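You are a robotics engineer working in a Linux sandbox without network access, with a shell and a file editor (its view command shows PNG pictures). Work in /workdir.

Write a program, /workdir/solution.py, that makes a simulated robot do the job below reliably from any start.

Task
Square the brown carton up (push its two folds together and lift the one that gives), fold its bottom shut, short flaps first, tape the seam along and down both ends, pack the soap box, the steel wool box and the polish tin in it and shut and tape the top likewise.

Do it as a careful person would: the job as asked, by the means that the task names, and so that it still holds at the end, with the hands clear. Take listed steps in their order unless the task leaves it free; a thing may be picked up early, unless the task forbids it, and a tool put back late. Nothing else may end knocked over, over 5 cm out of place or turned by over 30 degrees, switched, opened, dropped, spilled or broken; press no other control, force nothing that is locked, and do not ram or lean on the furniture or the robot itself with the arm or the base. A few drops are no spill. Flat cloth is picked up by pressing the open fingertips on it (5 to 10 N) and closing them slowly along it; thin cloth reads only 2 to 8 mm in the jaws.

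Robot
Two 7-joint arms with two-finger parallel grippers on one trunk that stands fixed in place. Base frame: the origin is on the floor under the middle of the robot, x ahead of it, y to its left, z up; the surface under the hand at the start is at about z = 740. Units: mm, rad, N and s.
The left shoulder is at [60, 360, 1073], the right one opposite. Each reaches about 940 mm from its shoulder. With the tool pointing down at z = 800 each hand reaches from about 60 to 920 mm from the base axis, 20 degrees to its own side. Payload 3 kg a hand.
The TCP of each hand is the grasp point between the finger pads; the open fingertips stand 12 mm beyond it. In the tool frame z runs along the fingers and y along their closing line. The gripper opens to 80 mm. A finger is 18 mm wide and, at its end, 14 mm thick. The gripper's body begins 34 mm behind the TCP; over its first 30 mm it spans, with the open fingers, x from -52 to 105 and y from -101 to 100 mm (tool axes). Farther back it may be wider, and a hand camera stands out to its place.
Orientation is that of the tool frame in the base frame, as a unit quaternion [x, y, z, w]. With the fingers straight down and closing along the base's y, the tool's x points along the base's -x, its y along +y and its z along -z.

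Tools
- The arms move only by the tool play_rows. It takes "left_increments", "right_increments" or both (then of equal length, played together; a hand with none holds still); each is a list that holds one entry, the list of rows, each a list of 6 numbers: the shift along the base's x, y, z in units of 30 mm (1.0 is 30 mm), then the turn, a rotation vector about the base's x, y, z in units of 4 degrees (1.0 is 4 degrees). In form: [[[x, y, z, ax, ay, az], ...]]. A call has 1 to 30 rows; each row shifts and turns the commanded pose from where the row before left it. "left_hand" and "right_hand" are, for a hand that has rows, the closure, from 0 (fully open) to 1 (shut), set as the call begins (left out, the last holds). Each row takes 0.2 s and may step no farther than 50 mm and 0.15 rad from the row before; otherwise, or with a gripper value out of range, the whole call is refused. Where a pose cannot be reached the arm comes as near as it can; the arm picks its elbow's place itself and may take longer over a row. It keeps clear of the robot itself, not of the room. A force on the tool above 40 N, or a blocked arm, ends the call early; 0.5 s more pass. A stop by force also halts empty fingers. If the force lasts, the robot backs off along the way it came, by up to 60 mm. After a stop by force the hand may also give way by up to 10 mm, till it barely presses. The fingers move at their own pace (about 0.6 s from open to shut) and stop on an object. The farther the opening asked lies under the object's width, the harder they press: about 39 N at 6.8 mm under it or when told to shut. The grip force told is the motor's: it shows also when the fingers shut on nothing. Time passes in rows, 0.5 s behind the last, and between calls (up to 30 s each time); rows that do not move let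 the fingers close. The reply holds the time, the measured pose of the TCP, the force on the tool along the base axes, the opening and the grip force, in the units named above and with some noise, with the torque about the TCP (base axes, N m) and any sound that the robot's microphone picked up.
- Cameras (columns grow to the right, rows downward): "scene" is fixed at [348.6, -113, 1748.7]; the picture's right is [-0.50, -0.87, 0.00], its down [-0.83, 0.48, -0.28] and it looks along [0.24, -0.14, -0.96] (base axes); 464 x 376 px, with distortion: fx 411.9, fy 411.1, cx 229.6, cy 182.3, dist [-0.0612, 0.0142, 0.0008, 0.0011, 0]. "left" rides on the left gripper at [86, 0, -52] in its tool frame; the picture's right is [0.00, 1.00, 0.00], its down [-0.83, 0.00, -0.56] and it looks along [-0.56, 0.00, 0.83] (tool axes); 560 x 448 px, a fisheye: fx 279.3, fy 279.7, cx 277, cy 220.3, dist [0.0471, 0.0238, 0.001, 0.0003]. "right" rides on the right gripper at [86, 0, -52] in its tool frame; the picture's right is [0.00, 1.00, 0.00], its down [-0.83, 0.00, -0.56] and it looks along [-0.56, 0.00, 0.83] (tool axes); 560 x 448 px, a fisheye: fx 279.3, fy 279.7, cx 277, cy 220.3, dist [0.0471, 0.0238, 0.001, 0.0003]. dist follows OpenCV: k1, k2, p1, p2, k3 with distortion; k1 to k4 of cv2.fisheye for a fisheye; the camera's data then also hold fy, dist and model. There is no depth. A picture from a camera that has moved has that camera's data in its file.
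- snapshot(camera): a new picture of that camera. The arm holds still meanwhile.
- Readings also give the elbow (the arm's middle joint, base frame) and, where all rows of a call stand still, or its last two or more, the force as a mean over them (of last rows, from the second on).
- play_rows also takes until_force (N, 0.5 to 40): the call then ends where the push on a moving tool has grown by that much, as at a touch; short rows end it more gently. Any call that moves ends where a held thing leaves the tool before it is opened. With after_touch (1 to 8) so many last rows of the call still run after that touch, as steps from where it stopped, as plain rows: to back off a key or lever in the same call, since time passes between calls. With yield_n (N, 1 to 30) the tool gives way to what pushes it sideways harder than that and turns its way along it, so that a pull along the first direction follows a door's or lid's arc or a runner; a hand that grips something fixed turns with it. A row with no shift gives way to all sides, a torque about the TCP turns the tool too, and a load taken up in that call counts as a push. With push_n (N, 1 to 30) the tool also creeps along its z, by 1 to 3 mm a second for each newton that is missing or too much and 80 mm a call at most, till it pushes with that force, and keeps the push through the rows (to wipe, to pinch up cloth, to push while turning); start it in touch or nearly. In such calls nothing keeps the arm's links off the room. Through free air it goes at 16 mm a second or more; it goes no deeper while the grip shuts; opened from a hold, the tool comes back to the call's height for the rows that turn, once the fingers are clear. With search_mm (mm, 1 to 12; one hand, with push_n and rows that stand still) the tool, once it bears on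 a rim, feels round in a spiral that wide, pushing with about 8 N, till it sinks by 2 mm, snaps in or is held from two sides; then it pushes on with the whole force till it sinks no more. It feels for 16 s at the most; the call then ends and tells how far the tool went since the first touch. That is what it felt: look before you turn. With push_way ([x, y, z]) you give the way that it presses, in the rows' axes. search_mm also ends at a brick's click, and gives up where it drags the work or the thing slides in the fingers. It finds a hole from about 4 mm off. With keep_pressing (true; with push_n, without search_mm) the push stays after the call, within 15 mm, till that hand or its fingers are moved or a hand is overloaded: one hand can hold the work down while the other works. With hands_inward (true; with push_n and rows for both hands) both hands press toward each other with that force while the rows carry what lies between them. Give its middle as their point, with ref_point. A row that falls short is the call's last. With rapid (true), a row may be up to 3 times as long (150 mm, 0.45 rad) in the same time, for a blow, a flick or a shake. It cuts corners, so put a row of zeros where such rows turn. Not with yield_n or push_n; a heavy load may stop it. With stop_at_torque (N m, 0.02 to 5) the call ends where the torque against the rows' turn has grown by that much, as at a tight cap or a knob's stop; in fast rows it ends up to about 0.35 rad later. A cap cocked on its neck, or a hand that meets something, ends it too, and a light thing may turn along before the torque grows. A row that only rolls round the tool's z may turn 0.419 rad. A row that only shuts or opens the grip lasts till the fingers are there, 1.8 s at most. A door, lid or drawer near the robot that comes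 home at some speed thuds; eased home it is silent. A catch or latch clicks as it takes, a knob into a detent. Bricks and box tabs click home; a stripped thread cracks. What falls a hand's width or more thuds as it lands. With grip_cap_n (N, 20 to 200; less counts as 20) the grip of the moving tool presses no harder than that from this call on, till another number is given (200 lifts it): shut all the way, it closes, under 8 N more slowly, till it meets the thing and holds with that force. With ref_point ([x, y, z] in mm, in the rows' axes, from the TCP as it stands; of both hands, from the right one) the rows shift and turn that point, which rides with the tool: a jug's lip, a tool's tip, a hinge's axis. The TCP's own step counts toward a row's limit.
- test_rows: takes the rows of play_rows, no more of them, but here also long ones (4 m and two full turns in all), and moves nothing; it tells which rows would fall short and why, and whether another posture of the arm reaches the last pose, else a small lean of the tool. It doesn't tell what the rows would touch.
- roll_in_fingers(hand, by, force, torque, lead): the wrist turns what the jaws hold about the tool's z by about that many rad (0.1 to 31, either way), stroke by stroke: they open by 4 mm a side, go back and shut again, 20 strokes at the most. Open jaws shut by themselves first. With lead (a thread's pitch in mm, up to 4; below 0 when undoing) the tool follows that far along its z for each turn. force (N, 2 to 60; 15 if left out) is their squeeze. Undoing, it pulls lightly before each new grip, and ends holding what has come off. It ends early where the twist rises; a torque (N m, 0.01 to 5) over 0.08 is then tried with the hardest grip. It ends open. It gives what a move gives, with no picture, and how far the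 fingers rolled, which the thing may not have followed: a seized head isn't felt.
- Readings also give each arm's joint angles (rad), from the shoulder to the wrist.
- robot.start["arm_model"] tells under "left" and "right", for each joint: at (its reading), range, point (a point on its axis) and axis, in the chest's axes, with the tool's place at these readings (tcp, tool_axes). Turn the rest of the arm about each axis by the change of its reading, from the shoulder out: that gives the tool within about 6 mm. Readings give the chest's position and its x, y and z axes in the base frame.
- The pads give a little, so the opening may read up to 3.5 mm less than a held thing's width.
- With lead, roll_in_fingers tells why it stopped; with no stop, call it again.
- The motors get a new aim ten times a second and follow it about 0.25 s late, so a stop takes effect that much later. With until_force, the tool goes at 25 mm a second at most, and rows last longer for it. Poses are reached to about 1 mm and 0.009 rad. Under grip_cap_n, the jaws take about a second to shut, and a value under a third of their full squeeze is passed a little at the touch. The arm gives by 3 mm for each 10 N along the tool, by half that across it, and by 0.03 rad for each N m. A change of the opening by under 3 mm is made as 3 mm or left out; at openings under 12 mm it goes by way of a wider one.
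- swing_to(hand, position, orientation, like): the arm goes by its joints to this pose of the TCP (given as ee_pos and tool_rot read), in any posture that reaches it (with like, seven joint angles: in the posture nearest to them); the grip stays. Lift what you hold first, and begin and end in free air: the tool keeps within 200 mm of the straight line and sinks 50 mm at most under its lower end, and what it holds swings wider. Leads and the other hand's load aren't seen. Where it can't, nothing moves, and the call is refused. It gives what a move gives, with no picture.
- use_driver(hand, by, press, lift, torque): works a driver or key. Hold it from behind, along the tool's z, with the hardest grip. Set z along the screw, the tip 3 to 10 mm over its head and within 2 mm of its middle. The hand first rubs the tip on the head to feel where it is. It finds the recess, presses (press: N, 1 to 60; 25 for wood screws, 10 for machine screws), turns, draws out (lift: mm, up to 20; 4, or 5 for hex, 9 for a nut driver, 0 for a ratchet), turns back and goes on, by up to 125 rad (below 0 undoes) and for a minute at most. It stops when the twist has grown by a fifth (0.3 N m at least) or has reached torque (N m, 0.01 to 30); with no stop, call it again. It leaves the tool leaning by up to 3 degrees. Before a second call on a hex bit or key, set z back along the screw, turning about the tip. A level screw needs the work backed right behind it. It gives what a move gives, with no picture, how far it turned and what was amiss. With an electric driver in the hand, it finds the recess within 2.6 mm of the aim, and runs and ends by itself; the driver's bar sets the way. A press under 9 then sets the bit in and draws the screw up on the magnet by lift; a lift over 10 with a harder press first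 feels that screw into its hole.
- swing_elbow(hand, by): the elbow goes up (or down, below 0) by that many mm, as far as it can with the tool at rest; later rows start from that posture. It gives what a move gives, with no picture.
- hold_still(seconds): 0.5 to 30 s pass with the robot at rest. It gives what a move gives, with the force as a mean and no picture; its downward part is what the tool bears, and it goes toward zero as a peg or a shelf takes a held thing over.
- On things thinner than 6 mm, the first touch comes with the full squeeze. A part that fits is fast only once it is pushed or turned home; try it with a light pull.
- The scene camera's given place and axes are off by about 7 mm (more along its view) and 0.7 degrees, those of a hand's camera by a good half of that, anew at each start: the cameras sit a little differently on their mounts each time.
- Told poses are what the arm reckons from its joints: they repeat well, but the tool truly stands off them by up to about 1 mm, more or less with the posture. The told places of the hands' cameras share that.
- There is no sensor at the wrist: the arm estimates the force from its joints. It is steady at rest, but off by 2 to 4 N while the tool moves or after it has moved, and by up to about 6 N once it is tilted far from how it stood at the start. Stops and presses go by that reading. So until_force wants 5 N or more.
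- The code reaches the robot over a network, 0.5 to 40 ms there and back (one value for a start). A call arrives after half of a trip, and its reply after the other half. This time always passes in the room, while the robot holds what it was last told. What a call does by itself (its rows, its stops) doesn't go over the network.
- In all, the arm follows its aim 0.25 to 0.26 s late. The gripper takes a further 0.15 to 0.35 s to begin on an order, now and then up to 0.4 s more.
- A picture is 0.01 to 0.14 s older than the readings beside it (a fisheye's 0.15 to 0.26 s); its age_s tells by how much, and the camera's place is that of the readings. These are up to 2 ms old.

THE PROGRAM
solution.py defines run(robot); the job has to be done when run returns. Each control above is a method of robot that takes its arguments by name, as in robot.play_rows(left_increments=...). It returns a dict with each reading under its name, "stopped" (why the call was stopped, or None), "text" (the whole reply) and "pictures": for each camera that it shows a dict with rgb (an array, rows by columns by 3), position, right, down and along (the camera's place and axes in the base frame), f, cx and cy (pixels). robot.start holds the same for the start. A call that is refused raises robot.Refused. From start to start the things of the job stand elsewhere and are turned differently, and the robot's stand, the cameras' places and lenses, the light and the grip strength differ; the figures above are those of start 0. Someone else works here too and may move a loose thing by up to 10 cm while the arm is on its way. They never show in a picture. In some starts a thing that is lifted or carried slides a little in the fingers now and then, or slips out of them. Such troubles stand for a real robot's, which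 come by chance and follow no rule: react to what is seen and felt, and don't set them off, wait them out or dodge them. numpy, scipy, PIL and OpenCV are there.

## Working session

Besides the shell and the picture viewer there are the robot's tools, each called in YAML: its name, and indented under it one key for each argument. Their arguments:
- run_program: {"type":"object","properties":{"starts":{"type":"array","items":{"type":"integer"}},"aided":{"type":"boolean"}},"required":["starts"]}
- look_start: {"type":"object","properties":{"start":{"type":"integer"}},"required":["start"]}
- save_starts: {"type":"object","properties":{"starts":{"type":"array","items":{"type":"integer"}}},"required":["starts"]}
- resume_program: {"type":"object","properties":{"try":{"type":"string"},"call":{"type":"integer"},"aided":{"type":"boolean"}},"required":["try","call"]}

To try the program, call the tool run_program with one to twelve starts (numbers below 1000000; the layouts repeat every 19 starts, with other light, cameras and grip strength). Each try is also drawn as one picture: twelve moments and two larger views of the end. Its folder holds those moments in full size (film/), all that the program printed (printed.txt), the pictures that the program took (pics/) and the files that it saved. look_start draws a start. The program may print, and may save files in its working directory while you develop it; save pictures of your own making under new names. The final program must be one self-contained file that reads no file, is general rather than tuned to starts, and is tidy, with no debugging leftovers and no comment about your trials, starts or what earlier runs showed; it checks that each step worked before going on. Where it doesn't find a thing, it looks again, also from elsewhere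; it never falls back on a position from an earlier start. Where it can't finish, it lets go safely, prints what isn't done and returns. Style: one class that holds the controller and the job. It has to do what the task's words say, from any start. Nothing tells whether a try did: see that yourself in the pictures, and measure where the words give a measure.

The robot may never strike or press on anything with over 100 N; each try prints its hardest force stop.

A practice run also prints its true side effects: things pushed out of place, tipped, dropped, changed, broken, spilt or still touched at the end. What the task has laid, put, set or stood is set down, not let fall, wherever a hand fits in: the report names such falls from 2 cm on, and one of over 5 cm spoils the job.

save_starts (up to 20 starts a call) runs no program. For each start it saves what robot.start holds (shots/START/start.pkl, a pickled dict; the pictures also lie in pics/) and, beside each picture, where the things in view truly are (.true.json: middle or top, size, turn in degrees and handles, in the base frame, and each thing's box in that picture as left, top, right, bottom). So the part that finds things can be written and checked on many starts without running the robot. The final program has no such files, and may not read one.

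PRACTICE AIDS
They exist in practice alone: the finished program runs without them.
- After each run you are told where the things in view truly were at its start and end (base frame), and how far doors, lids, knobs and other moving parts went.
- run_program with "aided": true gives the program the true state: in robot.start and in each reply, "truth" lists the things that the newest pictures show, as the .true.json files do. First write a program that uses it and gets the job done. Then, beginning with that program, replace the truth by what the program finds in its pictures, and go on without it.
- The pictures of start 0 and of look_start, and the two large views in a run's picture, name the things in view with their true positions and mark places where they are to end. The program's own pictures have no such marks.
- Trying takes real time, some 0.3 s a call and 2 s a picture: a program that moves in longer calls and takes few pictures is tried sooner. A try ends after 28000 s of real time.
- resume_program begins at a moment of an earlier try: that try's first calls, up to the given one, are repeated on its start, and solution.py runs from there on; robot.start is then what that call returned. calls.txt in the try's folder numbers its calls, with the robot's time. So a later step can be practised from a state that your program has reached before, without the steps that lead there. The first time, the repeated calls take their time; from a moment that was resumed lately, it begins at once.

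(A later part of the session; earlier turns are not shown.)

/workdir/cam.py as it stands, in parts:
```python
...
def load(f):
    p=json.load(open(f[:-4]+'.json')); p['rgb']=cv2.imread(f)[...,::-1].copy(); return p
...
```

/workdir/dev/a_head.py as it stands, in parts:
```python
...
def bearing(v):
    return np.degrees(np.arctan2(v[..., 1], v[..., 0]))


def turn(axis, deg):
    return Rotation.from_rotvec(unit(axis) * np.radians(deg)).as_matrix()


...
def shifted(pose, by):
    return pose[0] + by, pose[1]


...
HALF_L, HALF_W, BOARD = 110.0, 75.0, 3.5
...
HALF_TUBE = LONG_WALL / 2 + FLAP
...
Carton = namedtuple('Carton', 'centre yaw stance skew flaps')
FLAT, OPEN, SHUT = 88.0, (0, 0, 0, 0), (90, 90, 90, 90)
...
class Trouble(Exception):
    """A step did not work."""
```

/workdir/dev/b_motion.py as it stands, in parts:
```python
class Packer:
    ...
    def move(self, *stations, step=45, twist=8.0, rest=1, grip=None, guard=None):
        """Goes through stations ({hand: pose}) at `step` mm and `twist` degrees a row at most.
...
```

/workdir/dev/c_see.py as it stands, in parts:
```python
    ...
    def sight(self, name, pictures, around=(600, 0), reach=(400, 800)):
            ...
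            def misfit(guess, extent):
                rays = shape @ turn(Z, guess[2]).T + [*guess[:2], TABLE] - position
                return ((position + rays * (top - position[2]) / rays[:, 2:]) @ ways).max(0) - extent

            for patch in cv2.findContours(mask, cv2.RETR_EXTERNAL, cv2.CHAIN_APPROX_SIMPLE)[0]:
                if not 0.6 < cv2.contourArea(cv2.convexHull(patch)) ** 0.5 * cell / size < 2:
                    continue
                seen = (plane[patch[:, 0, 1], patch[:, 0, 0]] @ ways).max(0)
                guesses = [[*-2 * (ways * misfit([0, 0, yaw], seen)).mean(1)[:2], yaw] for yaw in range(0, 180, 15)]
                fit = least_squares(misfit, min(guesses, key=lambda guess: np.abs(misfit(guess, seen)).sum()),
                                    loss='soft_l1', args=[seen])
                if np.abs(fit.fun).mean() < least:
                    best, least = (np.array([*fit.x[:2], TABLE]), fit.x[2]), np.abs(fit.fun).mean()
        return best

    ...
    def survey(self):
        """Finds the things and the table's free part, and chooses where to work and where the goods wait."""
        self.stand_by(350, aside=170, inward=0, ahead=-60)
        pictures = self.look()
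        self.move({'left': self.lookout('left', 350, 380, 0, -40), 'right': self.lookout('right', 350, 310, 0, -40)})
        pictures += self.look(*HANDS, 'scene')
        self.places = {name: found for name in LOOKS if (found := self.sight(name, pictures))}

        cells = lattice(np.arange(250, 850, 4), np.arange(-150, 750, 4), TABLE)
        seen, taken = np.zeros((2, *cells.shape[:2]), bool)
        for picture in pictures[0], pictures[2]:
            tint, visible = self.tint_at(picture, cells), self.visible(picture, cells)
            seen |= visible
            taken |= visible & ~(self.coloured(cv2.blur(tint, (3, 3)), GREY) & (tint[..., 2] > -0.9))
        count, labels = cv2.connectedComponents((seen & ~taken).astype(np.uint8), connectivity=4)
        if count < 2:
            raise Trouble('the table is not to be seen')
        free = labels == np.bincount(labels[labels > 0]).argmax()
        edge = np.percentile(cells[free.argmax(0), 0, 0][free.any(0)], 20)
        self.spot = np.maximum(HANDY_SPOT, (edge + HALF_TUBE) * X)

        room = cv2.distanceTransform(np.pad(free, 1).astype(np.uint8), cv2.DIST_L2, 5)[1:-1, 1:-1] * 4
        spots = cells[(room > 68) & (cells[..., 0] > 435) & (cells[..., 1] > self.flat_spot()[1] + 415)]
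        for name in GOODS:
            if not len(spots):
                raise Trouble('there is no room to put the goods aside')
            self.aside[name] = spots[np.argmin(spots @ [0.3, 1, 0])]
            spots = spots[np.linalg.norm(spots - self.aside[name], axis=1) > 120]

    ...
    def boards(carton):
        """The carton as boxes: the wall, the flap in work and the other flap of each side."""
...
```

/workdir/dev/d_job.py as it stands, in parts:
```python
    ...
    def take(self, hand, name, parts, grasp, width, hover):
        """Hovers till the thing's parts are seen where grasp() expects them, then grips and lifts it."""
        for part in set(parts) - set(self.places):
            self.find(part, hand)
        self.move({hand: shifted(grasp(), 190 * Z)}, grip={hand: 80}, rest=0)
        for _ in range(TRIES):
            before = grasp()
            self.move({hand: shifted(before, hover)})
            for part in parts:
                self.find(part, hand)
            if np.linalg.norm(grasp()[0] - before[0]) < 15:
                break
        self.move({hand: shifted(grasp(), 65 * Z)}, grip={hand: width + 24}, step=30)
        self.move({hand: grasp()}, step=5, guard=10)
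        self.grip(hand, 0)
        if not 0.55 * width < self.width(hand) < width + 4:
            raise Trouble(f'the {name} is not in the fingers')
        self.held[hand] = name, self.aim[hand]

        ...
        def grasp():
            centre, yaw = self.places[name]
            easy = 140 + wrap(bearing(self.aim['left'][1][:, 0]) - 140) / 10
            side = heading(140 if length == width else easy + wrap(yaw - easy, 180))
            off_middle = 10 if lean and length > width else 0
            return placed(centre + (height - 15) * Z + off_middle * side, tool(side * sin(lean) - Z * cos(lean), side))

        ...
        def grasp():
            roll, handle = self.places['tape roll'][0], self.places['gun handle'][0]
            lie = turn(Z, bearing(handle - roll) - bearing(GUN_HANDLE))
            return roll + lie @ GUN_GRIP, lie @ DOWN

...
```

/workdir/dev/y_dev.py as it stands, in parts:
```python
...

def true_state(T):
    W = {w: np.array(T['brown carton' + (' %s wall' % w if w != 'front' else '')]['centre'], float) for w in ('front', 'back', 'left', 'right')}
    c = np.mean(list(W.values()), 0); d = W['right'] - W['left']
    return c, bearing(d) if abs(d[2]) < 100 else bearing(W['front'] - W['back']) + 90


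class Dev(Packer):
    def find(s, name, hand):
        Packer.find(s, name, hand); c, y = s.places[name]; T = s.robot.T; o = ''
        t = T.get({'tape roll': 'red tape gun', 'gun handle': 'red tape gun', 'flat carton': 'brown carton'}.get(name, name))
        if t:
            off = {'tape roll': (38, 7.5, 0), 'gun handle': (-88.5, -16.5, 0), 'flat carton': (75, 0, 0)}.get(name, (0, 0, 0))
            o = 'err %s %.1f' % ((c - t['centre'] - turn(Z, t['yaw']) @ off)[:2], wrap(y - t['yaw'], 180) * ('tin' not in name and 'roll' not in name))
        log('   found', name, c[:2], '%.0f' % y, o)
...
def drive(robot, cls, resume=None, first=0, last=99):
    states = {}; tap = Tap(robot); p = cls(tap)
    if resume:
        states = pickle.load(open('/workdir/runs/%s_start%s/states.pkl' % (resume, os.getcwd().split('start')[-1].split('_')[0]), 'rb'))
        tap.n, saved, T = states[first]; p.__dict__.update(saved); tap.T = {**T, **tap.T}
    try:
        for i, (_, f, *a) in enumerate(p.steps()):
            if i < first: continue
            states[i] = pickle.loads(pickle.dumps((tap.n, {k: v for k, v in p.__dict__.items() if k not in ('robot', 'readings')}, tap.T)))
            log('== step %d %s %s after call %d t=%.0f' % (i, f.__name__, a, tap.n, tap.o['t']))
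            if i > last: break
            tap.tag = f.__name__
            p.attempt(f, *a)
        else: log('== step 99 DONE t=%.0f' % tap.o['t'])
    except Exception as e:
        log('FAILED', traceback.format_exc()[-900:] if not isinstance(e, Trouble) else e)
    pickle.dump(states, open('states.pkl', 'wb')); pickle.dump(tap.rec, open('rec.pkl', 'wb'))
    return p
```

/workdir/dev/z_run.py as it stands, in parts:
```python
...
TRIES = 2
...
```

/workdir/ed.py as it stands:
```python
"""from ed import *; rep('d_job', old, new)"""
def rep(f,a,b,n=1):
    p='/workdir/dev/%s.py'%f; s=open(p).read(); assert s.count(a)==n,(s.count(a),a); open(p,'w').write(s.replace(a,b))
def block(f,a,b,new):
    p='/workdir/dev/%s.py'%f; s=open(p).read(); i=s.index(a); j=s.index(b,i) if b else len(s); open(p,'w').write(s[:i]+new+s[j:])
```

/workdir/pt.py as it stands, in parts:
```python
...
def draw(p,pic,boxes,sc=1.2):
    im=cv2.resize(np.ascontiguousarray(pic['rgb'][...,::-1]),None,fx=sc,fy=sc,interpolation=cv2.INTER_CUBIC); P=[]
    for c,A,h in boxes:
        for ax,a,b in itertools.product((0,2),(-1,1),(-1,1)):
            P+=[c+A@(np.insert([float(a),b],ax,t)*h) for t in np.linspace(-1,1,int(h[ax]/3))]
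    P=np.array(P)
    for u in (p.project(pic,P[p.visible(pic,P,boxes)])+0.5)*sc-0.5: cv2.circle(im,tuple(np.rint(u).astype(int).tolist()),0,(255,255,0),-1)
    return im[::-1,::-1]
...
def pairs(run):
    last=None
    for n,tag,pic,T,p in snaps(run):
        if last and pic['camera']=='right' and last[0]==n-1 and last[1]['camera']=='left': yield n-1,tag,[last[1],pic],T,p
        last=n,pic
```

```bash
cd /workdir && cat pt.py lg ev.py sv.py t4.py; ls runs | tail -8; ./ll 032 'found|spot|TROUBLE|measured'
```

```text
"""offline perception tests"""
import pickle,glob,numpy as np,cv2,sys,time,lay
np.set_printoptions(precision=1,suppress=True,linewidth=200)
exec(''.join(open(f'dev/{f}.py').read() for f in open('parts').read().split()))
class R: pass
def packer(o):
    r=R(); r.start=o; return Packer(r)
NAMES={'flat carton':'brown carton','tape gun':'red tape gun'}
def snaps(run):
    """yields call, tag, picture, truth(accumulated), packer"""
    rec=pickle.load(open('runs/%s/rec.pkl'%run,'rb')); T={}; p=None
    for n,tag,name,k,o in rec:
        T.update({t['name']:t for t in o.get('truth') or []})
        if 'left_ee_pos' in o:
            if p is None: p=packer(o)
            p.readings.update(o)
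        if name=='snapshot' and p:
            c=k['camera']; yield n,tag,p.develop(c,pickle.load(open('runs/%s/snap_%03d_%s.pkl'%(run,n,c),'rb'))['pictures'][c]),dict(T),p
def draw(p,pic,boxes,sc=1.2):
    im=cv2.resize(np.ascontiguousarray(pic['rgb'][...,::-1]),None,fx=sc,fy=sc,interpolation=cv2.INTER_CUBIC); P=[]
    for c,A,h in boxes:
        for ax,a,b in itertools.product((0,2),(-1,1),(-1,1)):
            P+=[c+A@(np.insert([float(a),b],ax,t)*h) for t in np.linspace(-1,1,int(h[ax]/3))]
    P=np.array(P)
    for u in (p.project(pic,P[p.visible(pic,P,boxes)])+0.5)*sc-0.5: cv2.circle(im,tuple(np.rint(u).astype(int).tolist()),0,(255,255,0),-1)
    return im[::-1,::-1]
def state(T):
    """true (x,y,yaw,skew,upper), lying, lower"""
    W={w:np.array(T['brown carton'+(' %s wall'%w if w!='front' else '')]['centre'],float) for w in('front','back','left','right')}
    c=np.mean(list(W.values()),0); d=W['right']-W['left']; F=lambda s,e:T['brown carton %s %s flap'%(s,e)]
    if abs(W['front'][2]-W['back'][2])>5:
        return [*W['front'][:2],np.degrees(np.arctan2(d[1],d[0])),90-T['brown carton left wall']['now'],0,0,0,0],True,0
    yaw=np.degrees(np.arctan2(d[1],d[0])); yaw=wrap(yaw-40,180)+40; up,lo=('top','bottom') if F('front','top')['centre'][2]>c[2] else ('bottom','top')
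    order=sorted(('left','right'),key=lambda w:-W[w]@heading(yaw))+sorted(('front','back'),key=lambda w:-W[w]@heading(yaw+90))
    e=W[order[2]]-W[order[3]]
    return [*c[:2],yaw,wrap(yaw+90-np.degrees(np.arctan2(e[1],e[0]))),*[F(s,up)['now'] for s in order]],False,90 if F('front',lo)['now']>45 else 0
def pairs(run):
    last=None
    for n,tag,pic,T,p in snaps(run):
        if last and pic['camera']=='right' and last[0]==n-1 and last[1]['camera']=='left': yield n-1,tag,[last[1],pic],T,p
        last=n,pic
#!/usr/bin/env python3
# lg RUN START [fromstep] [tostep] [v]   only changes are shown unless v
import sys,re
a=sys.argv; lo=int(a[3]) if len(a)>3 else 0; hi=int(a[4]) if len(a)>4 else 99; v=len(a)>5; s=0; last=None; lastF=None
for l in open('/workdir/runs/%s_start%s/log.txt'%(a[1],a[2])):
    l=re.sub(r' +',' ',l.rstrip()).replace('[ ','['); l=re.sub(r'\.0\b','',l)
    if l.startswith('== step'): s=int(l.split()[2])
    if not lo<=s<=hi or l.endswith('as far as the arm can: row 1'): continue
    m=re.match(r'\S* @(\d+) L F\[(.*?)\] (.*?) R F\[(.*?)\] (w\S+(?: j\S+)?) (.*)',l)
    if not m: print(l); continue
    n,fl,wl,fr,wr,rest=m.groups(); F=[int(x) for x in (fl+','+fr).split(',')]; parts=rest.replace('| ','').split()
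    new=[p for p in parts if (last is None or p not in last) and '?' not in p]; last=parts if '?' not in rest or last is None else last+new
    o=''
    for h,f,w,k in(('L',fl,wl,0),('R',fr,wr,3)):
        if v or lastF is None or max(abs(x-y) for x,y in zip(F[k:k+3],lastF[k:k+3]))>=(6 if max(map(abs,F[k:k+3]))<7 else 3) or 'j' in w: o+=' %s%s %s'%(h,f,w)
    lastF=F
    if o or new: print('@'+n+o,*new)
import pickle,glob,numpy as np,sys
for f in sorted(glob.glob('runs/%s*/rec.pkl'%(sys.argv[1] if len(sys.argv)>1 else ''))):
    rec=pickle.load(open(f,'rb')); T={}; out=[]; prev=None
    for n,tag,name,k,o in rec:
        if 'left the tool' in str(o.get('stopped')): out.append('SLIP@%d t%.0f %s %s z%.0f'%(n,o['t'],tag,str(o['stopped'])[:28],o['left_ee_pos'][2]))
        for t in o.get('truth') or []:
            if t['name'] in('soap box','steel wool box','polish tin','red tape gun','brown carton') and 'left_ee_pos' in o:
                c=np.array(t['centre']); b=T.get(t['name'])
                if b is not None and np.linalg.norm(c-b)>15 and abs(c[2]-b[2])<2 and c[2]<771 and c[2] not in(763,764) and not(tag=='slide_flat' and 'carton' in t['name']) and min(o['left_gripper_force'],99)<5:
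                    out.append('MOVE@%d t%.0f %s %s by %s, tcp %s'%(n,o['t'],tag,t['name'],(c-b)[:2],np.round(o['left_ee_pos']-b)))
                T[t['name']]=c
    if rec and rec[0][0]==1: print(f[5:-8],out)
#!/usr/bin/env python3
# sv.py RUN_startS cols scale n_cam ... -> v/a.png
import sys,pickle,glob,numpy as np,cv2
r,n,sc=sys.argv[1],int(sys.argv[2]),float(sys.argv[3]); L=[]
for k in sys.argv[4:]:
    f=glob.glob('runs/%s/snap_%03d_*.pkl'%(r,int(k)))[0]; c,p=list(pickle.load(open(f,'rb'))['pictures'].items())[0]; im=p['rgb'][...,::-1]
    if c!='scene': im=im[::-1,::-1]
    im=cv2.resize(im,(int(560*sc),int(448*sc)),interpolation=cv2.INTER_CUBIC if sc>=0.83 else cv2.INTER_AREA); im=(255*(im/255.)**0.75).astype(np.uint8)
    cv2.putText(im,k+c,(3,14),0,0.5,(0,255,255),1); L.append(im)
while len(L)%n: L.append(L[0]*0)
cv2.imwrite('v/a.png',np.vstack([np.hstack(L[i:i+n]) for i in range(0,len(L),n)]))
"""t4.py COLOUR cols scale run:call ..."""
from pt import *
ims=[]; cols=int(sys.argv[2]); sc=float(sys.argv[3])
for a in sys.argv[4:]:
    run,k=a.split(':'); o=pickle.load(open(glob.glob('runs/%s/snap_%03d_*'%(run,int(k)))[0],'rb')); (c,q),=o['pictures'].items()
    p=packer(pickle.load(open('shots/0/start.pkl','rb'))); pic=p.develop(c,q)
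    m=cv2.resize(p.coloured(pic['tint'],eval(sys.argv[1])).astype(np.uint8)*255,(int(560*sc),int(448*sc)))>127; im=cv2.resize((255*(pic['rgb'][...,::-1]/255.)**0.7).astype(np.uint8),(int(560*sc),int(448*sc)),interpolation=cv2.INTER_AREA)
    im[m^(cv2.erode(m.astype(np.uint8),None)>0)]=(255,0,255); ims.append(im[::-1,::-1] if c!='scene' else im)
while len(ims)%cols: ims.append(ims[0]*0)
cv2.imwrite('v/a.png',np.vstack([np.hstack(ims[i:i+cols]) for i in range(0,len(ims),cols)]))
031_start0
031_start11
031_start18
031_start7
032_start11
032_start18
032_start3
032_start7
## 11
 spot [608.5 10. 740. ] missing set() aside [550. 418.] [686. 418.] [618. 518.]
 found soap box [699.6 176.2] 141 err [-5.4 3.2] -0.7
 found soap box [549.2 417.2] 0 err [-6.8 0.2] -1.0
 found steel wool box [636.2 298.4] 140 err [-5.8 5.4] 1.0
 found steel wool box [687.9 418. ] -0 err [-6.1 0. ] 1.0
 found polish tin [540.9 185.2] 15 err [-4.1 3.2] -0.0
 found polish tin [619.5 516.5] 15 err [-3.5 -0.5] 0.0
 found flat carton [648.8 -84.1] 90 err [-11.2 -4.1] 0.0
## 18
 spot [512. 10. 740.] missing set() aside [438. 354.] [562. 354.] [682. 374.]
 found soap box [511.5 115.2] 80 err [-13.5 -4.8] -2.0
 found soap box [520.3 125.6] 80 err [-4.7 5.6] -2.0
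 found soap box [434.7 356.7] -0 err [-8.3 3.7] -1.0
 found steel wool box [484.9 -4.5] 153 err [-8.1 7.5] -1.9
 found steel wool box [565. 356.5] 0 err [-8. 3.5] 0.0
 found polish tin [334.8 100.9] 15 err [-2.2 5.9] 0.0
 found polish tin [682.6 376.1] 15 err [-4.4 3.1] -0.0
 found flat carton [442.8 -290.1] 102 err [3.7 3.7] -1.6
## 3
 spot [512. 10. 740.] missing set() aside [438. 354.] [554. 386.] [442. 474.]
 found soap box [588. 87.] 90 err [-7. 2.] 0.0
 found soap box [437.3 353.5] 0 err [-3.7 -0.5] 0.0
 found steel wool box [310.2 103.2] 76 err [-1.8 2.2] -1.8
 found steel wool box [552.8 386.4] 1 err [-3.2 -0.6] -0.1
 found polish tin [560.5 205.1] 150 err [-1.5 0.1] 0.0
 found polish tin [442.8 474.1] 120 err [-1.2 -0.9] 0.0
 found flat carton [501.6 -210.2] 90 err [3.6 0.8] 0.0
## 7
 spot [560.5 10. 740. ] missing set() aside [502. 402.] [626. 402.] [506. 522.]
 found soap box [792.6 105.2] 60 err [1.6 -20.8] -3.0
 found soap box [484.7 401.4] 6 err [1.7 0.4] 0.5
 found steel wool box [672.9 260.2] 95 err [1.9 -0.8] -0.3
 found steel wool box [627. 403.7] 0 err [2. 0.7] 0.2
 found polish tin [502.8 140.2] 30 err [3.8 -1.8] 0.0
 found polish tin [506.5 524.4] 120 err [3.5 1.4] -0.0
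 found flat carton [620.9 -118.2] 118 err [-6.8 -5.2] 2.9
```

```bash
cd /workdir && python3 - <<'E'
from ed import *
rep('c_see',"""                guesses = [[*-2 * (ways * misfit([0, 0, yaw], seen)).mean(1)[:2], yaw] for yaw in range(0, 180, 15)]
""","""                middle = 2 * (ways * seen).mean(1)[:2]
                guesses = [[*middle - 2 * (ways * misfit([*middle, yaw], seen)).mean(1)[:2], yaw] for yaw in range(0, 180, 15)]
""")
rep('c_see',"(edge + HALF_TUBE) * X","(edge + HALF_L) * X")
block('d_job',"        self.move({hand: shifted(grasp(), 190 * Z)}, grip={hand: 80}, rest=0)","        self.move({hand: shifted(grasp(), 65 * Z)}","""        for _ in range(TRIES):
            self.move({hand: shifted(grasp(), 190 * Z)}, {hand: shifted(grasp(), hover)}, grip={hand: 80})
            for part in parts:
                self.find(part, hand)
            if np.linalg.norm(grasp()[0] + hover - self.aim[hand][0]) < 15:
                break
        else:
            raise Trouble(f'the {name} is not seen from close by')
""")
block('y_dev',"def true_state(T):","    W = {w:","""def true_state(T):
    if 'brown carton right wall' not in T or 'brown carton left wall' not in T or T['brown carton left wall']['now'] < 20:
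        t = T['brown carton']; return t['centre'] + turn(Z, t['yaw']) @ (75, 0, 0), t['yaw']
""")
E
./rs - 0 99; python3 - <<'E'
import pickle
rec=pickle.load(open('/workdir/runs/032_start7/rec.pkl','rb'))
for t in rec[-1][4]['truth']:
    if 'carton' in t['name']: print({k:v for k,v in t.items() if k in('name','centre','yaw','now')})
E
```

```text
{'name': 'brown carton inside', 'yaw': -93.0}
{'name': 'brown carton back bottom flap', 'centre': [478.0, -91.0, 751.0], 'now': 0.0}
{'name': 'brown carton left bottom flap', 'centre': [491.0, 94.0, 748.0], 'now': 0.3}
{'name': 'brown carton back wall', 'centre': [567.0, -95.0, 751.0], 'now': 178.0}
{'name': 'brown carton front bottom flap', 'centre': [485.0, 59.0, 742.0], 'now': 0.1}
{'name': 'brown carton left wall', 'centre': [575.0, 90.0, 748.0], 'now': 2.0}
{'name': 'brown carton back top flap', 'centre': [655.0, -99.0, 751.0], 'now': 0.0}
{'name': 'brown carton left top flap', 'centre': [660.0, 86.0, 748.0], 'now': 0.0}
{'name': 'brown carton front top flap', 'centre': [662.0, 51.0, 742.0], 'now': 0.0}
```

```bash
cd /workdir && python3 - <<'E'
from ed import *
block('y_dev',"def true_state(T):","class Dev(","""def true_state(T):
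    try:
        f, b = (np.array(T[n]['centre'], float) for n in ('brown carton', 'brown carton back wall'))
        return (f + b) / 2, T['brown carton']['yaw'] if abs(f[2] - b[2]) > 5 else bearing(f - b) + 90
    except KeyError: return np.zeros(3), 0


""")
E
./rs - 0 99
```

```text
(no output)
```

run_program:
  starts: [18,11,7,3]
  aided: true

```text
start 18: the program ran to its end; ended at 107 s after 71 calls; force stops 0; side effects: none; picture: runs/033_start18/film.png
truly, at the start (base frame, mm): brown carton middle [421.0, -221.0, 742.0], turned -76.0 degrees; soap box middle [525.0, 120.0, 757.0], turned -98.0 degrees; brown carton inside top [378.0, -232.0, 818.0], turned -76.0 degrees; steel wool box middle [493.0, -12.0, 760.0], turned -25.0 degrees; polish tin middle [337.0, 95.0, 756.0], turned 177.0 degrees; brown carton back wall middle [457.0, -367.0, 751.0], turned to 178.0 degrees (shut 90.0, open 0.0); brown carton left wall middle [413.0, -187.0, 748.0], turned to 2.0 degrees (shut 90.0, open 0.0); brown carton front top flap middle [507.0, -200.0, 742.0], turned to 0.0 degrees (shut 90.0, open 0.0); brown carton back top flap middle [543.0, -346.0, 751.0], turned to 0.0 degrees (shut 90.0, open 0.0); brown carton left top flap middle [495.0, -167.0, 748.0], turned to 0.0 degrees (shut 90.0, open 0.0); brown carton front bottom flap middle [335.0, -242.0, 742.0], turned to 0.0 degrees (shut 90.0, open 0.0); brown carton back bottom flap middle [370.0, -388.0, 751.0], turned to 0.0 degrees (shut 90.0, open 0.0); brown carton left bottom flap middle [330.0, -207.0, 748.0], turned to 0.0 degrees (shut 90.0, open 0.0); orange cloth middle [713.0, 230.0, 766.0], its own corners [[787.0, 193.0, 743.0], [703.0, 278.0, 743.0],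 [615.0, 285.0, 743.0], [712.0, 106.0, 743.0]], 28% lying open; red tape gun middle [524.0, -536.0, 769.0], turned 10.0 degrees; carton leaflet middle [780.0, -136.0, 873.0], turned -85.0 degrees
truly, at the end (base frame, mm): soap box middle [449.0, 355.0, 757.0], turned 1.0 degrees; brown carton inside top [461.0, 3.0, 818.0], turned -89.0 degrees; steel wool box middle [574.0, 354.0, 760.0], turned 0.0 degrees; polish tin middle [688.0, 374.0, 756.0], turned -142.0 degrees; brown carton back bottom flap middle [419.0, -147.0, 751.0], turned to 0.0 degrees (shut 90.0, open 0.0); brown carton back wall middle [508.0, -146.0, 751.0], turned to 178.0 degrees (shut 90.0, open 0.0); brown carton left bottom flap middle [420.0, 38.0, 748.0], turned to 0.0 degrees (shut 90.0, open 0.0); brown carton left wall middle [505.0, 39.0, 748.0], turned to 2.0 degrees (shut 90.0, open 0.0); brown carton front bottom flap middle [417.0, 2.0, 742.0], turned to 0.1 degrees (shut 90.0, open 0.0); brown carton back top flap middle [597.0, -144.0, 751.0], turned to 0.0 degrees (shut 90.0, open 0.0); brown carton left top flap middle [590.0, 41.0, 748.0], turned to 0.3 degrees (shut 90.0, open 0.0); brown carton front top flap middle [594.0, 6.0, 742.0], turned to 0.1 degrees (shut 90.0, open 0.0); orange cloth middle [713.0, 230.0, 766.0], its own corners [[787.0, 193.0, 743.0], [703.0, 278.0, 743.0], [615.0, 285.0, 743.0], [712.0, 106.0, 743.0]], 28% lying open; carton leaflet middle [780.0, -136.0, 873.0], turned -85.0 degrees
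truly, parts that move: brown carton back wall turns from 90 (shut) to 0 (open) degrees: 178 at the start, 178 to 178 on the way, 178 at the end; brown carton left wall turns from 90 (shut) to 0 (open) degrees: 2 at the start, 2 to 2 on the way, 2 at the end; brown carton front top flap turns from 90 (shut) to 0 (open) degrees: 0 at the start, 0 to 0.1 on the way, 0.1 at the end; brown carton back top flap turns from 90 (shut) to 0 (open) degrees: 0 at the start, 0 to 0 on the way, 0 at the end; brown carton left top flap turns from 90 (shut) to 0 (open) degrees: 0 at the start, 0 to 0.3 on the way, 0.3 at the end; brown carton front bottom flap turns from 90 (shut) to 0 (open) degrees: 0 at the start, 0 to 0.1 on the way, 0.1 at the end; brown carton back bottom flap turns from 90 (shut) to 0 (open) degrees: 0 at the start, 0 to 0 on the way, 0 at the end; brown carton left bottom flap turns from 90 (shut) to 0 (open) degrees: 0 at the start, 0 to 0 on the way, 0 at the end

start 11: the program ran to its end; ended at 98 s after 71 calls; force stops 0; side effects: none; picture: runs/033_start11/film.png
truly, at the start (base frame, mm): brown carton middle [660.0, -5.0, 742.0], turned -90.0 degrees; soap box middle [705.0, 173.0, 757.0], turned 142.0 degrees; brown carton inside top [615.0, -5.0, 818.0], turned -90.0 degrees; steel wool box middle [642.0, 293.0, 760.0], turned 139.0 degrees; polish tin middle [545.0, 182.0, 756.0], turned 101.0 degrees; brown carton back bottom flap middle [571.0, -155.0, 751.0], turned to 0.0 degrees (shut 90.0, open 0.0); brown carton back wall middle [660.0, -155.0, 751.0], turned to 178.0 degrees (shut 90.0, open 0.0); brown carton front bottom flap middle [571.0, -5.0, 742.0], turned to 0.0 degrees (shut 90.0, open 0.0);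 brown carton left bottom flap middle [575.0, 30.0, 748.0], turned to 0.0 degrees (shut 90.0, open 0.0); brown carton back top flap middle [749.0, -155.0, 751.0], turned to 0.0 degrees (shut 90.0, open 0.0); brown carton left wall middle [660.0, 30.0, 748.0], turned to 2.0 degrees (shut 90.0, open 0.0); red tape gun middle [724.0, -386.0, 769.0], turned 10.0 degrees; brown carton front top flap middle [749.0, -5.0, 742.0], turned to 0.0 degrees (shut 90.0, open 0.0); brown carton left top flap middle [745.0, 30.0, 748.0], turned to 0.0 degrees (shut 90.0, open 0.0)
truly, at the end (base frame, mm): soap box middle [557.0, 418.0, 757.0], turned -179.0 degrees; brown carton inside top [558.0, 82.0, 818.0], turned -90.0 degrees; steel wool box middle [694.0, 418.0, 760.0], turned 179.0 degrees; polish tin middle [623.0, 518.0, 756.0], turned 141.0 degrees; brown carton left bottom flap middle [518.0, 117.0, 748.0], turned to 0.2 degrees (shut 90.0, open 0.0); brown carton back bottom flap middle [514.0, -68.0, 751.0], turned to 0.1 degrees (shut 90.0, open 0.0); brown carton front bottom flap middle [514.0, 82.0, 742.0], turned to 0.1 degrees (shut 90.0, open 0.0); brown carton left wall middle [603.0, 117.0, 748.0], turned to 2.0 degrees (shut 90.0, open 0.0); brown carton back wall middle [603.0, -68.0, 751.0], turned to 178.0 degrees (shut 90.0, open 0.0); brown carton left top flap middle [687.0, 118.0, 748.0], turned to 0.0 degrees (shut 90.0, open 0.0); brown carton back top flap middle [692.0, -67.0, 751.0], turned to 0.0 degrees (shut 90.0, open 0.0); brown carton front top flap middle [691.0, 82.0, 742.0], turned to 0.0 degrees (shut 90.0, open 0.0); red tape gun middle [724.0, -386.0, 769.0], turned 10.0 degrees
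truly, parts that move: brown carton back bottom flap turns from 90 (shut) to 0 (open) degrees: 0 at the start, 0 to 0.1 on the way, 0.1 at the end; brown carton back wall turns from 90 (shut) to 0 (open) degrees: 178 at the start, 178 to 178 on the way, 178 at the end; brown carton front bottom flap turns from 90 (shut) to 0 (open) degrees: 0 at the start, 0 to 0.1 on the way, 0.1 at the end; brown carton left bottom flap turns from 90 (shut) to 0 (open) degrees: 0 at the start, 0 to 0.2 on the way, 0.2 at the end; brown carton back top flap turns from 90 (shut) to 0 (open) degrees: 0 at the start, 0 to 0 on the way, 0 at the end; brown carton left wall turns from 90 (shut) to 0 (open) degrees: 2 at the start, 2 to 2 on the way, 2 at the end; brown carton front top flap turns from 90 (shut) to 0 (open) degrees: 0 at the start, 0 to 0 on the way, 0 at the end; brown carton left top flap turns from 90 (shut) to 0 (open) degrees: 0 at the start, 0 to 0 on the way, 0 at the end

start 7: the program ran to its end; ended at 107 s after 73 calls; force stops 0; side effects: none; picture: runs/033_start7/film.png
truly, at the start (base frame, mm): brown carton middle [596.0, -45.0, 742.0], turned -65.0 degrees; soap box middle [791.0, 126.0, 757.0], turned 63.0 degrees; brown carton inside top [556.0, -64.0, 818.0], turned -65.0 degrees; steel wool box middle [671.0, 261.0, 760.0], turned -85.0 degrees; polish tin middle [499.0, 142.0, 756.0], turned 133.0 degrees; brown carton back bottom flap middle [579.0, -219.0, 751.0], turned to 0.0 degrees (shut 90.0, open 0.0); brown carton back wall middle [659.0, -182.0, 751.0], turned to 178.0 degrees (shut 90.0, open 0.0); red tape gun middle [674.0, -386.0, 769.0], turned 10.0 degrees; brown carton front bottom flap middle [516.0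, -83.0, 742.0], turned to 0.0 degrees (shut 90.0, open 0.0); brown carton back top flap middle [740.0, -144.0, 751.0], turned to 0.0 degrees (shut 90.0, open 0.0); brown carton left bottom flap middle [504.0, -49.0, 748.0], turned to 0.0 degrees (shut 90.0, open 0.0); brown carton left wall middle [581.0, -14.0, 748.0], turned to 2.0 degrees (shut 90.0, open 0.0); brown carton left top flap middle [659.0, 22.0, 748.0], turned to 0.0 degrees (shut 90.0, open 0.0); brown carton front top flap middle [677.0, -8.0, 742.0], turned to 0.0 degrees (shut 90.0, open 0.0)
truly, at the end (base frame, mm): soap box middle [505.0, 402.0, 757.0], turned -180.0 degrees; brown carton inside top [514.0, 59.0, 818.0], turned -93.0 degrees; steel wool box middle [628.0, 403.0, 760.0], turned 0.0 degrees; polish tin middle [501.0, 510.0, 756.0], turned 171.0 degrees; brown carton back bottom flap middle [463.0, -89.0, 751.0], turned to 0.0 degrees (shut 90.0, open 0.0); brown carton left bottom flap middle [475.0, 96.0, 748.0], turned to 0.3 degrees (shut 90.0, open 0.0); brown carton back wall middle [552.0, -93.0, 751.0], turned to 178.0 degrees (shut 90.0, open 0.0); brown carton front bottom flap middle [470.0, 61.0, 742.0], turned to 0.0 degrees (shut 90.0, open 0.0); brown carton left wall middle [560.0, 92.0, 748.0], turned to 2.0 degrees (shut 90.0, open 0.0); brown carton back top flap middle [641.0, -96.0, 751.0], turned to 0.0 degrees (shut 90.0, open 0.0); brown carton left top flap middle [645.0, 89.0, 748.0], turned to 0.0 degrees (shut 90.0, open 0.0); brown carton front top flap middle [648.0, 53.0, 742.0], turned to 0.0 degrees (shut 90.0, open 0.0); red tape gun middle [674.0, -386.0, 769.0], turned 10.0 degrees
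truly, parts that move: brown carton back bottom flap turns from 90 (shut) to 0 (open) degrees: 0 at the start, 0 to 0 on the way, 0 at the end; brown carton back wall turns from 90 (shut) to 0 (open) degrees: 178 at the start, 178 to 178 on the way, 178 at the end; brown carton front bottom flap turns from 90 (shut) to 0 (open) degrees: 0 at the start, 0 to 0.1 on the way, 0 at the end; brown carton back top flap turns from 90 (shut) to 0 (open) degrees: 0 at the start, 0 to 0 on the way, 0 at the end; brown carton left bottom flap turns from 90 (shut) to 0 (open) degrees: 0 at the start, 0 to 0.3 on the way, 0.3 at the end; brown carton left wall turns from 90 (shut) to 0 (open) degrees: 2 at the start, 2 to 2 on the way, 2 at the end; brown carton left top flap turns from 90 (shut) to 0 (open) degrees: 0 at the start, 0 to 0 on the way, 0 at the end; brown carton front top flap turns from 90 (shut) to 0 (open) degrees: 0 at the start, 0 to 0 on the way, 0 at the end

start 3: the program ran to its end; ended at 107 s after 71 calls; force stops 0; side effects: none; picture: runs/033_start3/film.png
truly, at the start (base frame, mm): brown carton middle [498.0, -136.0, 742.0], turned -90.0 degrees; soap box middle [595.0, 85.0, 757.0], turned -90.0 degrees; brown carton inside top [453.0, -136.0, 818.0], turned -90.0 degrees; steel wool box middle [312.0, 101.0, 760.0], turned 78.0 degrees; polish tin middle [562.0, 205.0, 756.0], turned 74.0 degrees; brown carton back top flap middle [586.0, -286.0, 751.0], turned to 0.0 degrees (shut 90.0, open 0.0); brown carton back wall middle [498.0, -286.0, 751.0], turned to 178.0 degrees (shut 90.0, open 0.0); carton leaflet middle [789.0, -180.0, 873.0], turned -90.0 degrees; brown carton front top flap middle [587.0, -136.0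, 742.0], turned to 0.0 degrees (shut 90.0, open 0.0); brown carton back bottom flap middle [409.0, -286.0, 751.0], turned to 0.0 degrees (shut 90.0, open 0.0); brown carton left top flap middle [583.0, -101.0, 748.0], turned to 0.0 degrees (shut 90.0, open 0.0); brown carton left wall middle [498.0, -101.0, 748.0], turned to 2.0 degrees (shut 90.0, open 0.0); orange cloth middle [713.0, 280.0, 766.0], its own corners [[787.0, 243.0, 743.0], [704.0, 327.0, 743.0], [616.0, 335.0, 743.0], [712.0, 156.0, 743.0]], 28% lying open; brown carton front bottom flap middle [409.0, -136.0, 742.0], turned to 0.0 degrees (shut 90.0, open 0.0); brown carton left bottom flap middle [413.0, -101.0, 748.0], turned to 0.0 degrees (shut 90.0, open 0.0); red tape gun middle [524.0, -486.0, 769.0], turned 10.0 degrees
truly, at the end (base frame, mm): brown carton middle [507.0, 9.0, 742.0], turned -90.0 degrees; soap box middle [441.0, 353.0, 757.0], turned 0.0 degrees; brown carton inside top [463.0, 9.0, 818.0], turned -90.0 degrees; steel wool box middle [554.0, 385.0, 760.0], turned -179.0 degrees; polish tin middle [443.0, 474.0, 756.0], turned 114.0 degrees; brown carton back bottom flap middle [418.0, -141.0, 751.0], turned to 0.0 degrees (shut 90.0, open 0.0); brown carton back wall middle [507.0, -141.0, 751.0], turned to 178.0 degrees (shut 90.0, open 0.0); brown carton left bottom flap middle [422.0, 44.0, 748.0], turned to 0.0 degrees (shut 90.0, open 0.0); brown carton left wall middle [507.0, 44.0, 748.0], turned to 2.0 degrees (shut 90.0, open 0.0); brown carton front bottom flap middle [418.0, 9.0, 742.0], turned to 0.1 degrees (shut 90.0, open 0.0); brown carton back top flap middle [596.0, -141.0, 751.0], turned to 0.0 degrees (shut 90.0, open 0.0); brown carton left top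 flap middle [592.0, 44.0, 748.0], turned to 0.1 degrees (shut 90.0, open 0.0); brown carton front top flap middle [596.0, 9.0, 742.0], turned to 0.1 degrees (shut 90.0, open 0.0); orange cloth middle [713.0, 280.0, 766.0], its own corners [[787.0, 243.0, 743.0], [704.0, 327.0, 743.0], [616.0, 335.0, 743.0], [712.0, 156.0, 743.0]], 28% lying open; carton leaflet middle [789.0, -180.0, 873.0], turned -90.0 degrees; red tape gun middle [524.0, -486.0, 769.0], turned 10.0 degrees
truly, parts that move: brown carton back top flap turns from 90 (shut) to 0 (open) degrees: 0 at the start, 0 to 0 on the way, 0 at the end; brown carton back wall turns from 90 (shut) to 0 (open) degrees: 178 at the start, 178 to 178 on the way, 178 at the end; brown carton front top flap turns from 90 (shut) to 0 (open) degrees: 0 at the start, 0 to 0.1 on the way, 0.1 at the end; brown carton back bottom flap turns from 90 (shut) to 0 (open) degrees: 0 at the start, 0 to 0 on the way, 0 at the end; brown carton left top flap turns from 90 (shut) to 0 (open) degrees: 0 at the start, 0 to 0.1 on the way, 0.1 at the end; brown carton left wall turns from 90 (shut) to 0 (open) degrees: 2 at the start, 2 to 2 on the way, 2 at the end; brown carton front bottom flap turns from 90 (shut) to 0 (open) degrees: 0 at the start, 0 to 0.1 on the way, 0.1 at the end; brown carton left bottom flap turns from 90 (shut) to 0 (open) degrees: 0 at the start, 0 to 0 on the way, 0 at the end
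```

```bash
cd /workdir && tail -n 16 runs/033_start7/log.txt | cut -c1-200; ./ll 033 'measured|mounts'
```

```text
slide_fla @58 L F[1,0,1] w80 R F[0,-2,1] w80 | [559,57,742] y-93 t0 B0,0,0,? T0,0,0,? W2
slide_fla @59 L F[1,0,1] w80 R F[0,-2,1] w80 | [559,57,742] y-93 t0 B0,0,0,? T0,0,0,? W2
   measured lying [544.5 -17.2] y-90.2 s87.7 [0. 0. 0. 0.] m0.90 err [-11.    0.8] 2.8
slide_fla @62 L F[0,-2,0] w80 R F[0,-2,2] w80 B0,0,0,? T0,0,0,? W2
slide_fla @65 L F[0,-2,0] w80 R F[0,-2,0] w80 B0,0,0,? T0,0,0,? W2
slide_fla @68 L F[-1,-2,0] w80 R F[0,0,2] w80 | [559,57,742] y-93 t0 B0,0,0,0 T0,0,0,0 W2
   mounts [-2.8  4.   0.6  0.8  0.3 -0.6] [ 1.4  4.9 -2.7 -0.   0.2 -0.3] 86.0 [-10.6   1.6]
slide_fla @71 L F[1,0,0] w80 R F[0,0,1] w80 B0,0,0,? T0,0,0,? W2
slide_fla @72 L F[0,0,0] w80 R F[0,0,2] w80 B0,0,0,? T0,0,0,? W2
slide_fla @73 L F[1,-1,-1] w80 R F[0,-1,3] w80 B0,0,0,? T0,0,0,? W2
FAILED Traceback (most recent call last):
  File "solution.py", line 1055, in drive
    states[i] = pickle.loads(pickle.dumps((tap.n, {k: v for k, v in p.__dict__.items() if k not in ('robot', 'readings')}, tap.T)))
                             ~~~~~~~~~~~~^^^^^^^^^^^^^^^^^^^^^^^^^^^^^^^^^^^^^^^^^^^^^^^^^^^^^^^^^^^^^^^^^^^^^^^^^^^^^^^^^^^^^^^^^
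_pickle.PicklingError: Can't pickle <class '<run_path>.Carton'>: import of module '<run_path>' failed

## 11
 measured lying [591.2 7.4] y-89.6 s89.6 [-0. 0. 0. 0.] m0.87 err [-11.8 0.4] 0.4
 mounts [3.7 4. 4.4 -0. -0.8 -0.4] [-3.1 0.5 8.5 -0.4 0.8 0.7] 87.7 [-7.6 -0. ]
## 18
 measured lying [505. -64.9] y-88.5 s89.3 [0. 0. 0. 0.] m0.95 err [-1.5 6.1] 0.5
 mounts [-3.3 5.3 -1.9 -0.3 -0. -0.1] [-3.1 -1.6 1.5 -0.2 -0.3 0.1] 88.1 [1. -0.4]
## 3
 measured lying [507.7 -62.6] y-89.6 s88.1 [0. 0. -0. 0.] m0.96 err [0.7 3.4] 0.4
 mounts [0.6 1.9 4.3 -0.2 -0.2 -0. ] [-1.4 -1.4 -2.3 0.3 -0. 0.1] 88.1 [0.9 -0.4]
## 7
 measured lying [544.5 -17.2] y-90.2 s87.7 [0. 0. 0. 0.] m0.90 err [-11. 0.8] 2.8
 mounts [-2.8 4. 0.6 0.8 0.3 -0.6] [1.4 4.9 -2.7 -0. 0.2 -0.3] 86.0 [-10.6 1.6]
```

```bash
cd /workdir && python3 - <<'E'
from ed import *
rep('y_dev',"{k: v for k, v in p.__dict__.items() if k not in ('robot', 'readings')}","{k: v and tuple(v) if k == 'carton' else v for k, v in p.__dict__.items() if k not in ('robot', 'readings')}")
rep('y_dev',"p.__dict__.update(saved); ","p.__dict__.update(saved); p.carton = p.carton and Carton(*p.carton); ")
E
cat > t9.py <<'E'
from pt import *
run=sys.argv[1]; ims=[]
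for n,tag,pics,T,p in pairs(run):
    if tag!='slide_flat': continue
    f,b=(np.array(T[k]['centre'],float) for k in('brown carton','brown carton back wall')); c=(f+b)/2; c[2]=740
    k=Carton(c,T['brown carton']['yaw'],'lying',88,OPEN)
    ims.append(np.hstack([draw(p,q,p.boards(k),1.2) for q in pics]))
cv2.imwrite('v/a.png',np.vstack(ims[:2]))
E
python3 t9.py 033_start7
```

```text
(no output)
```

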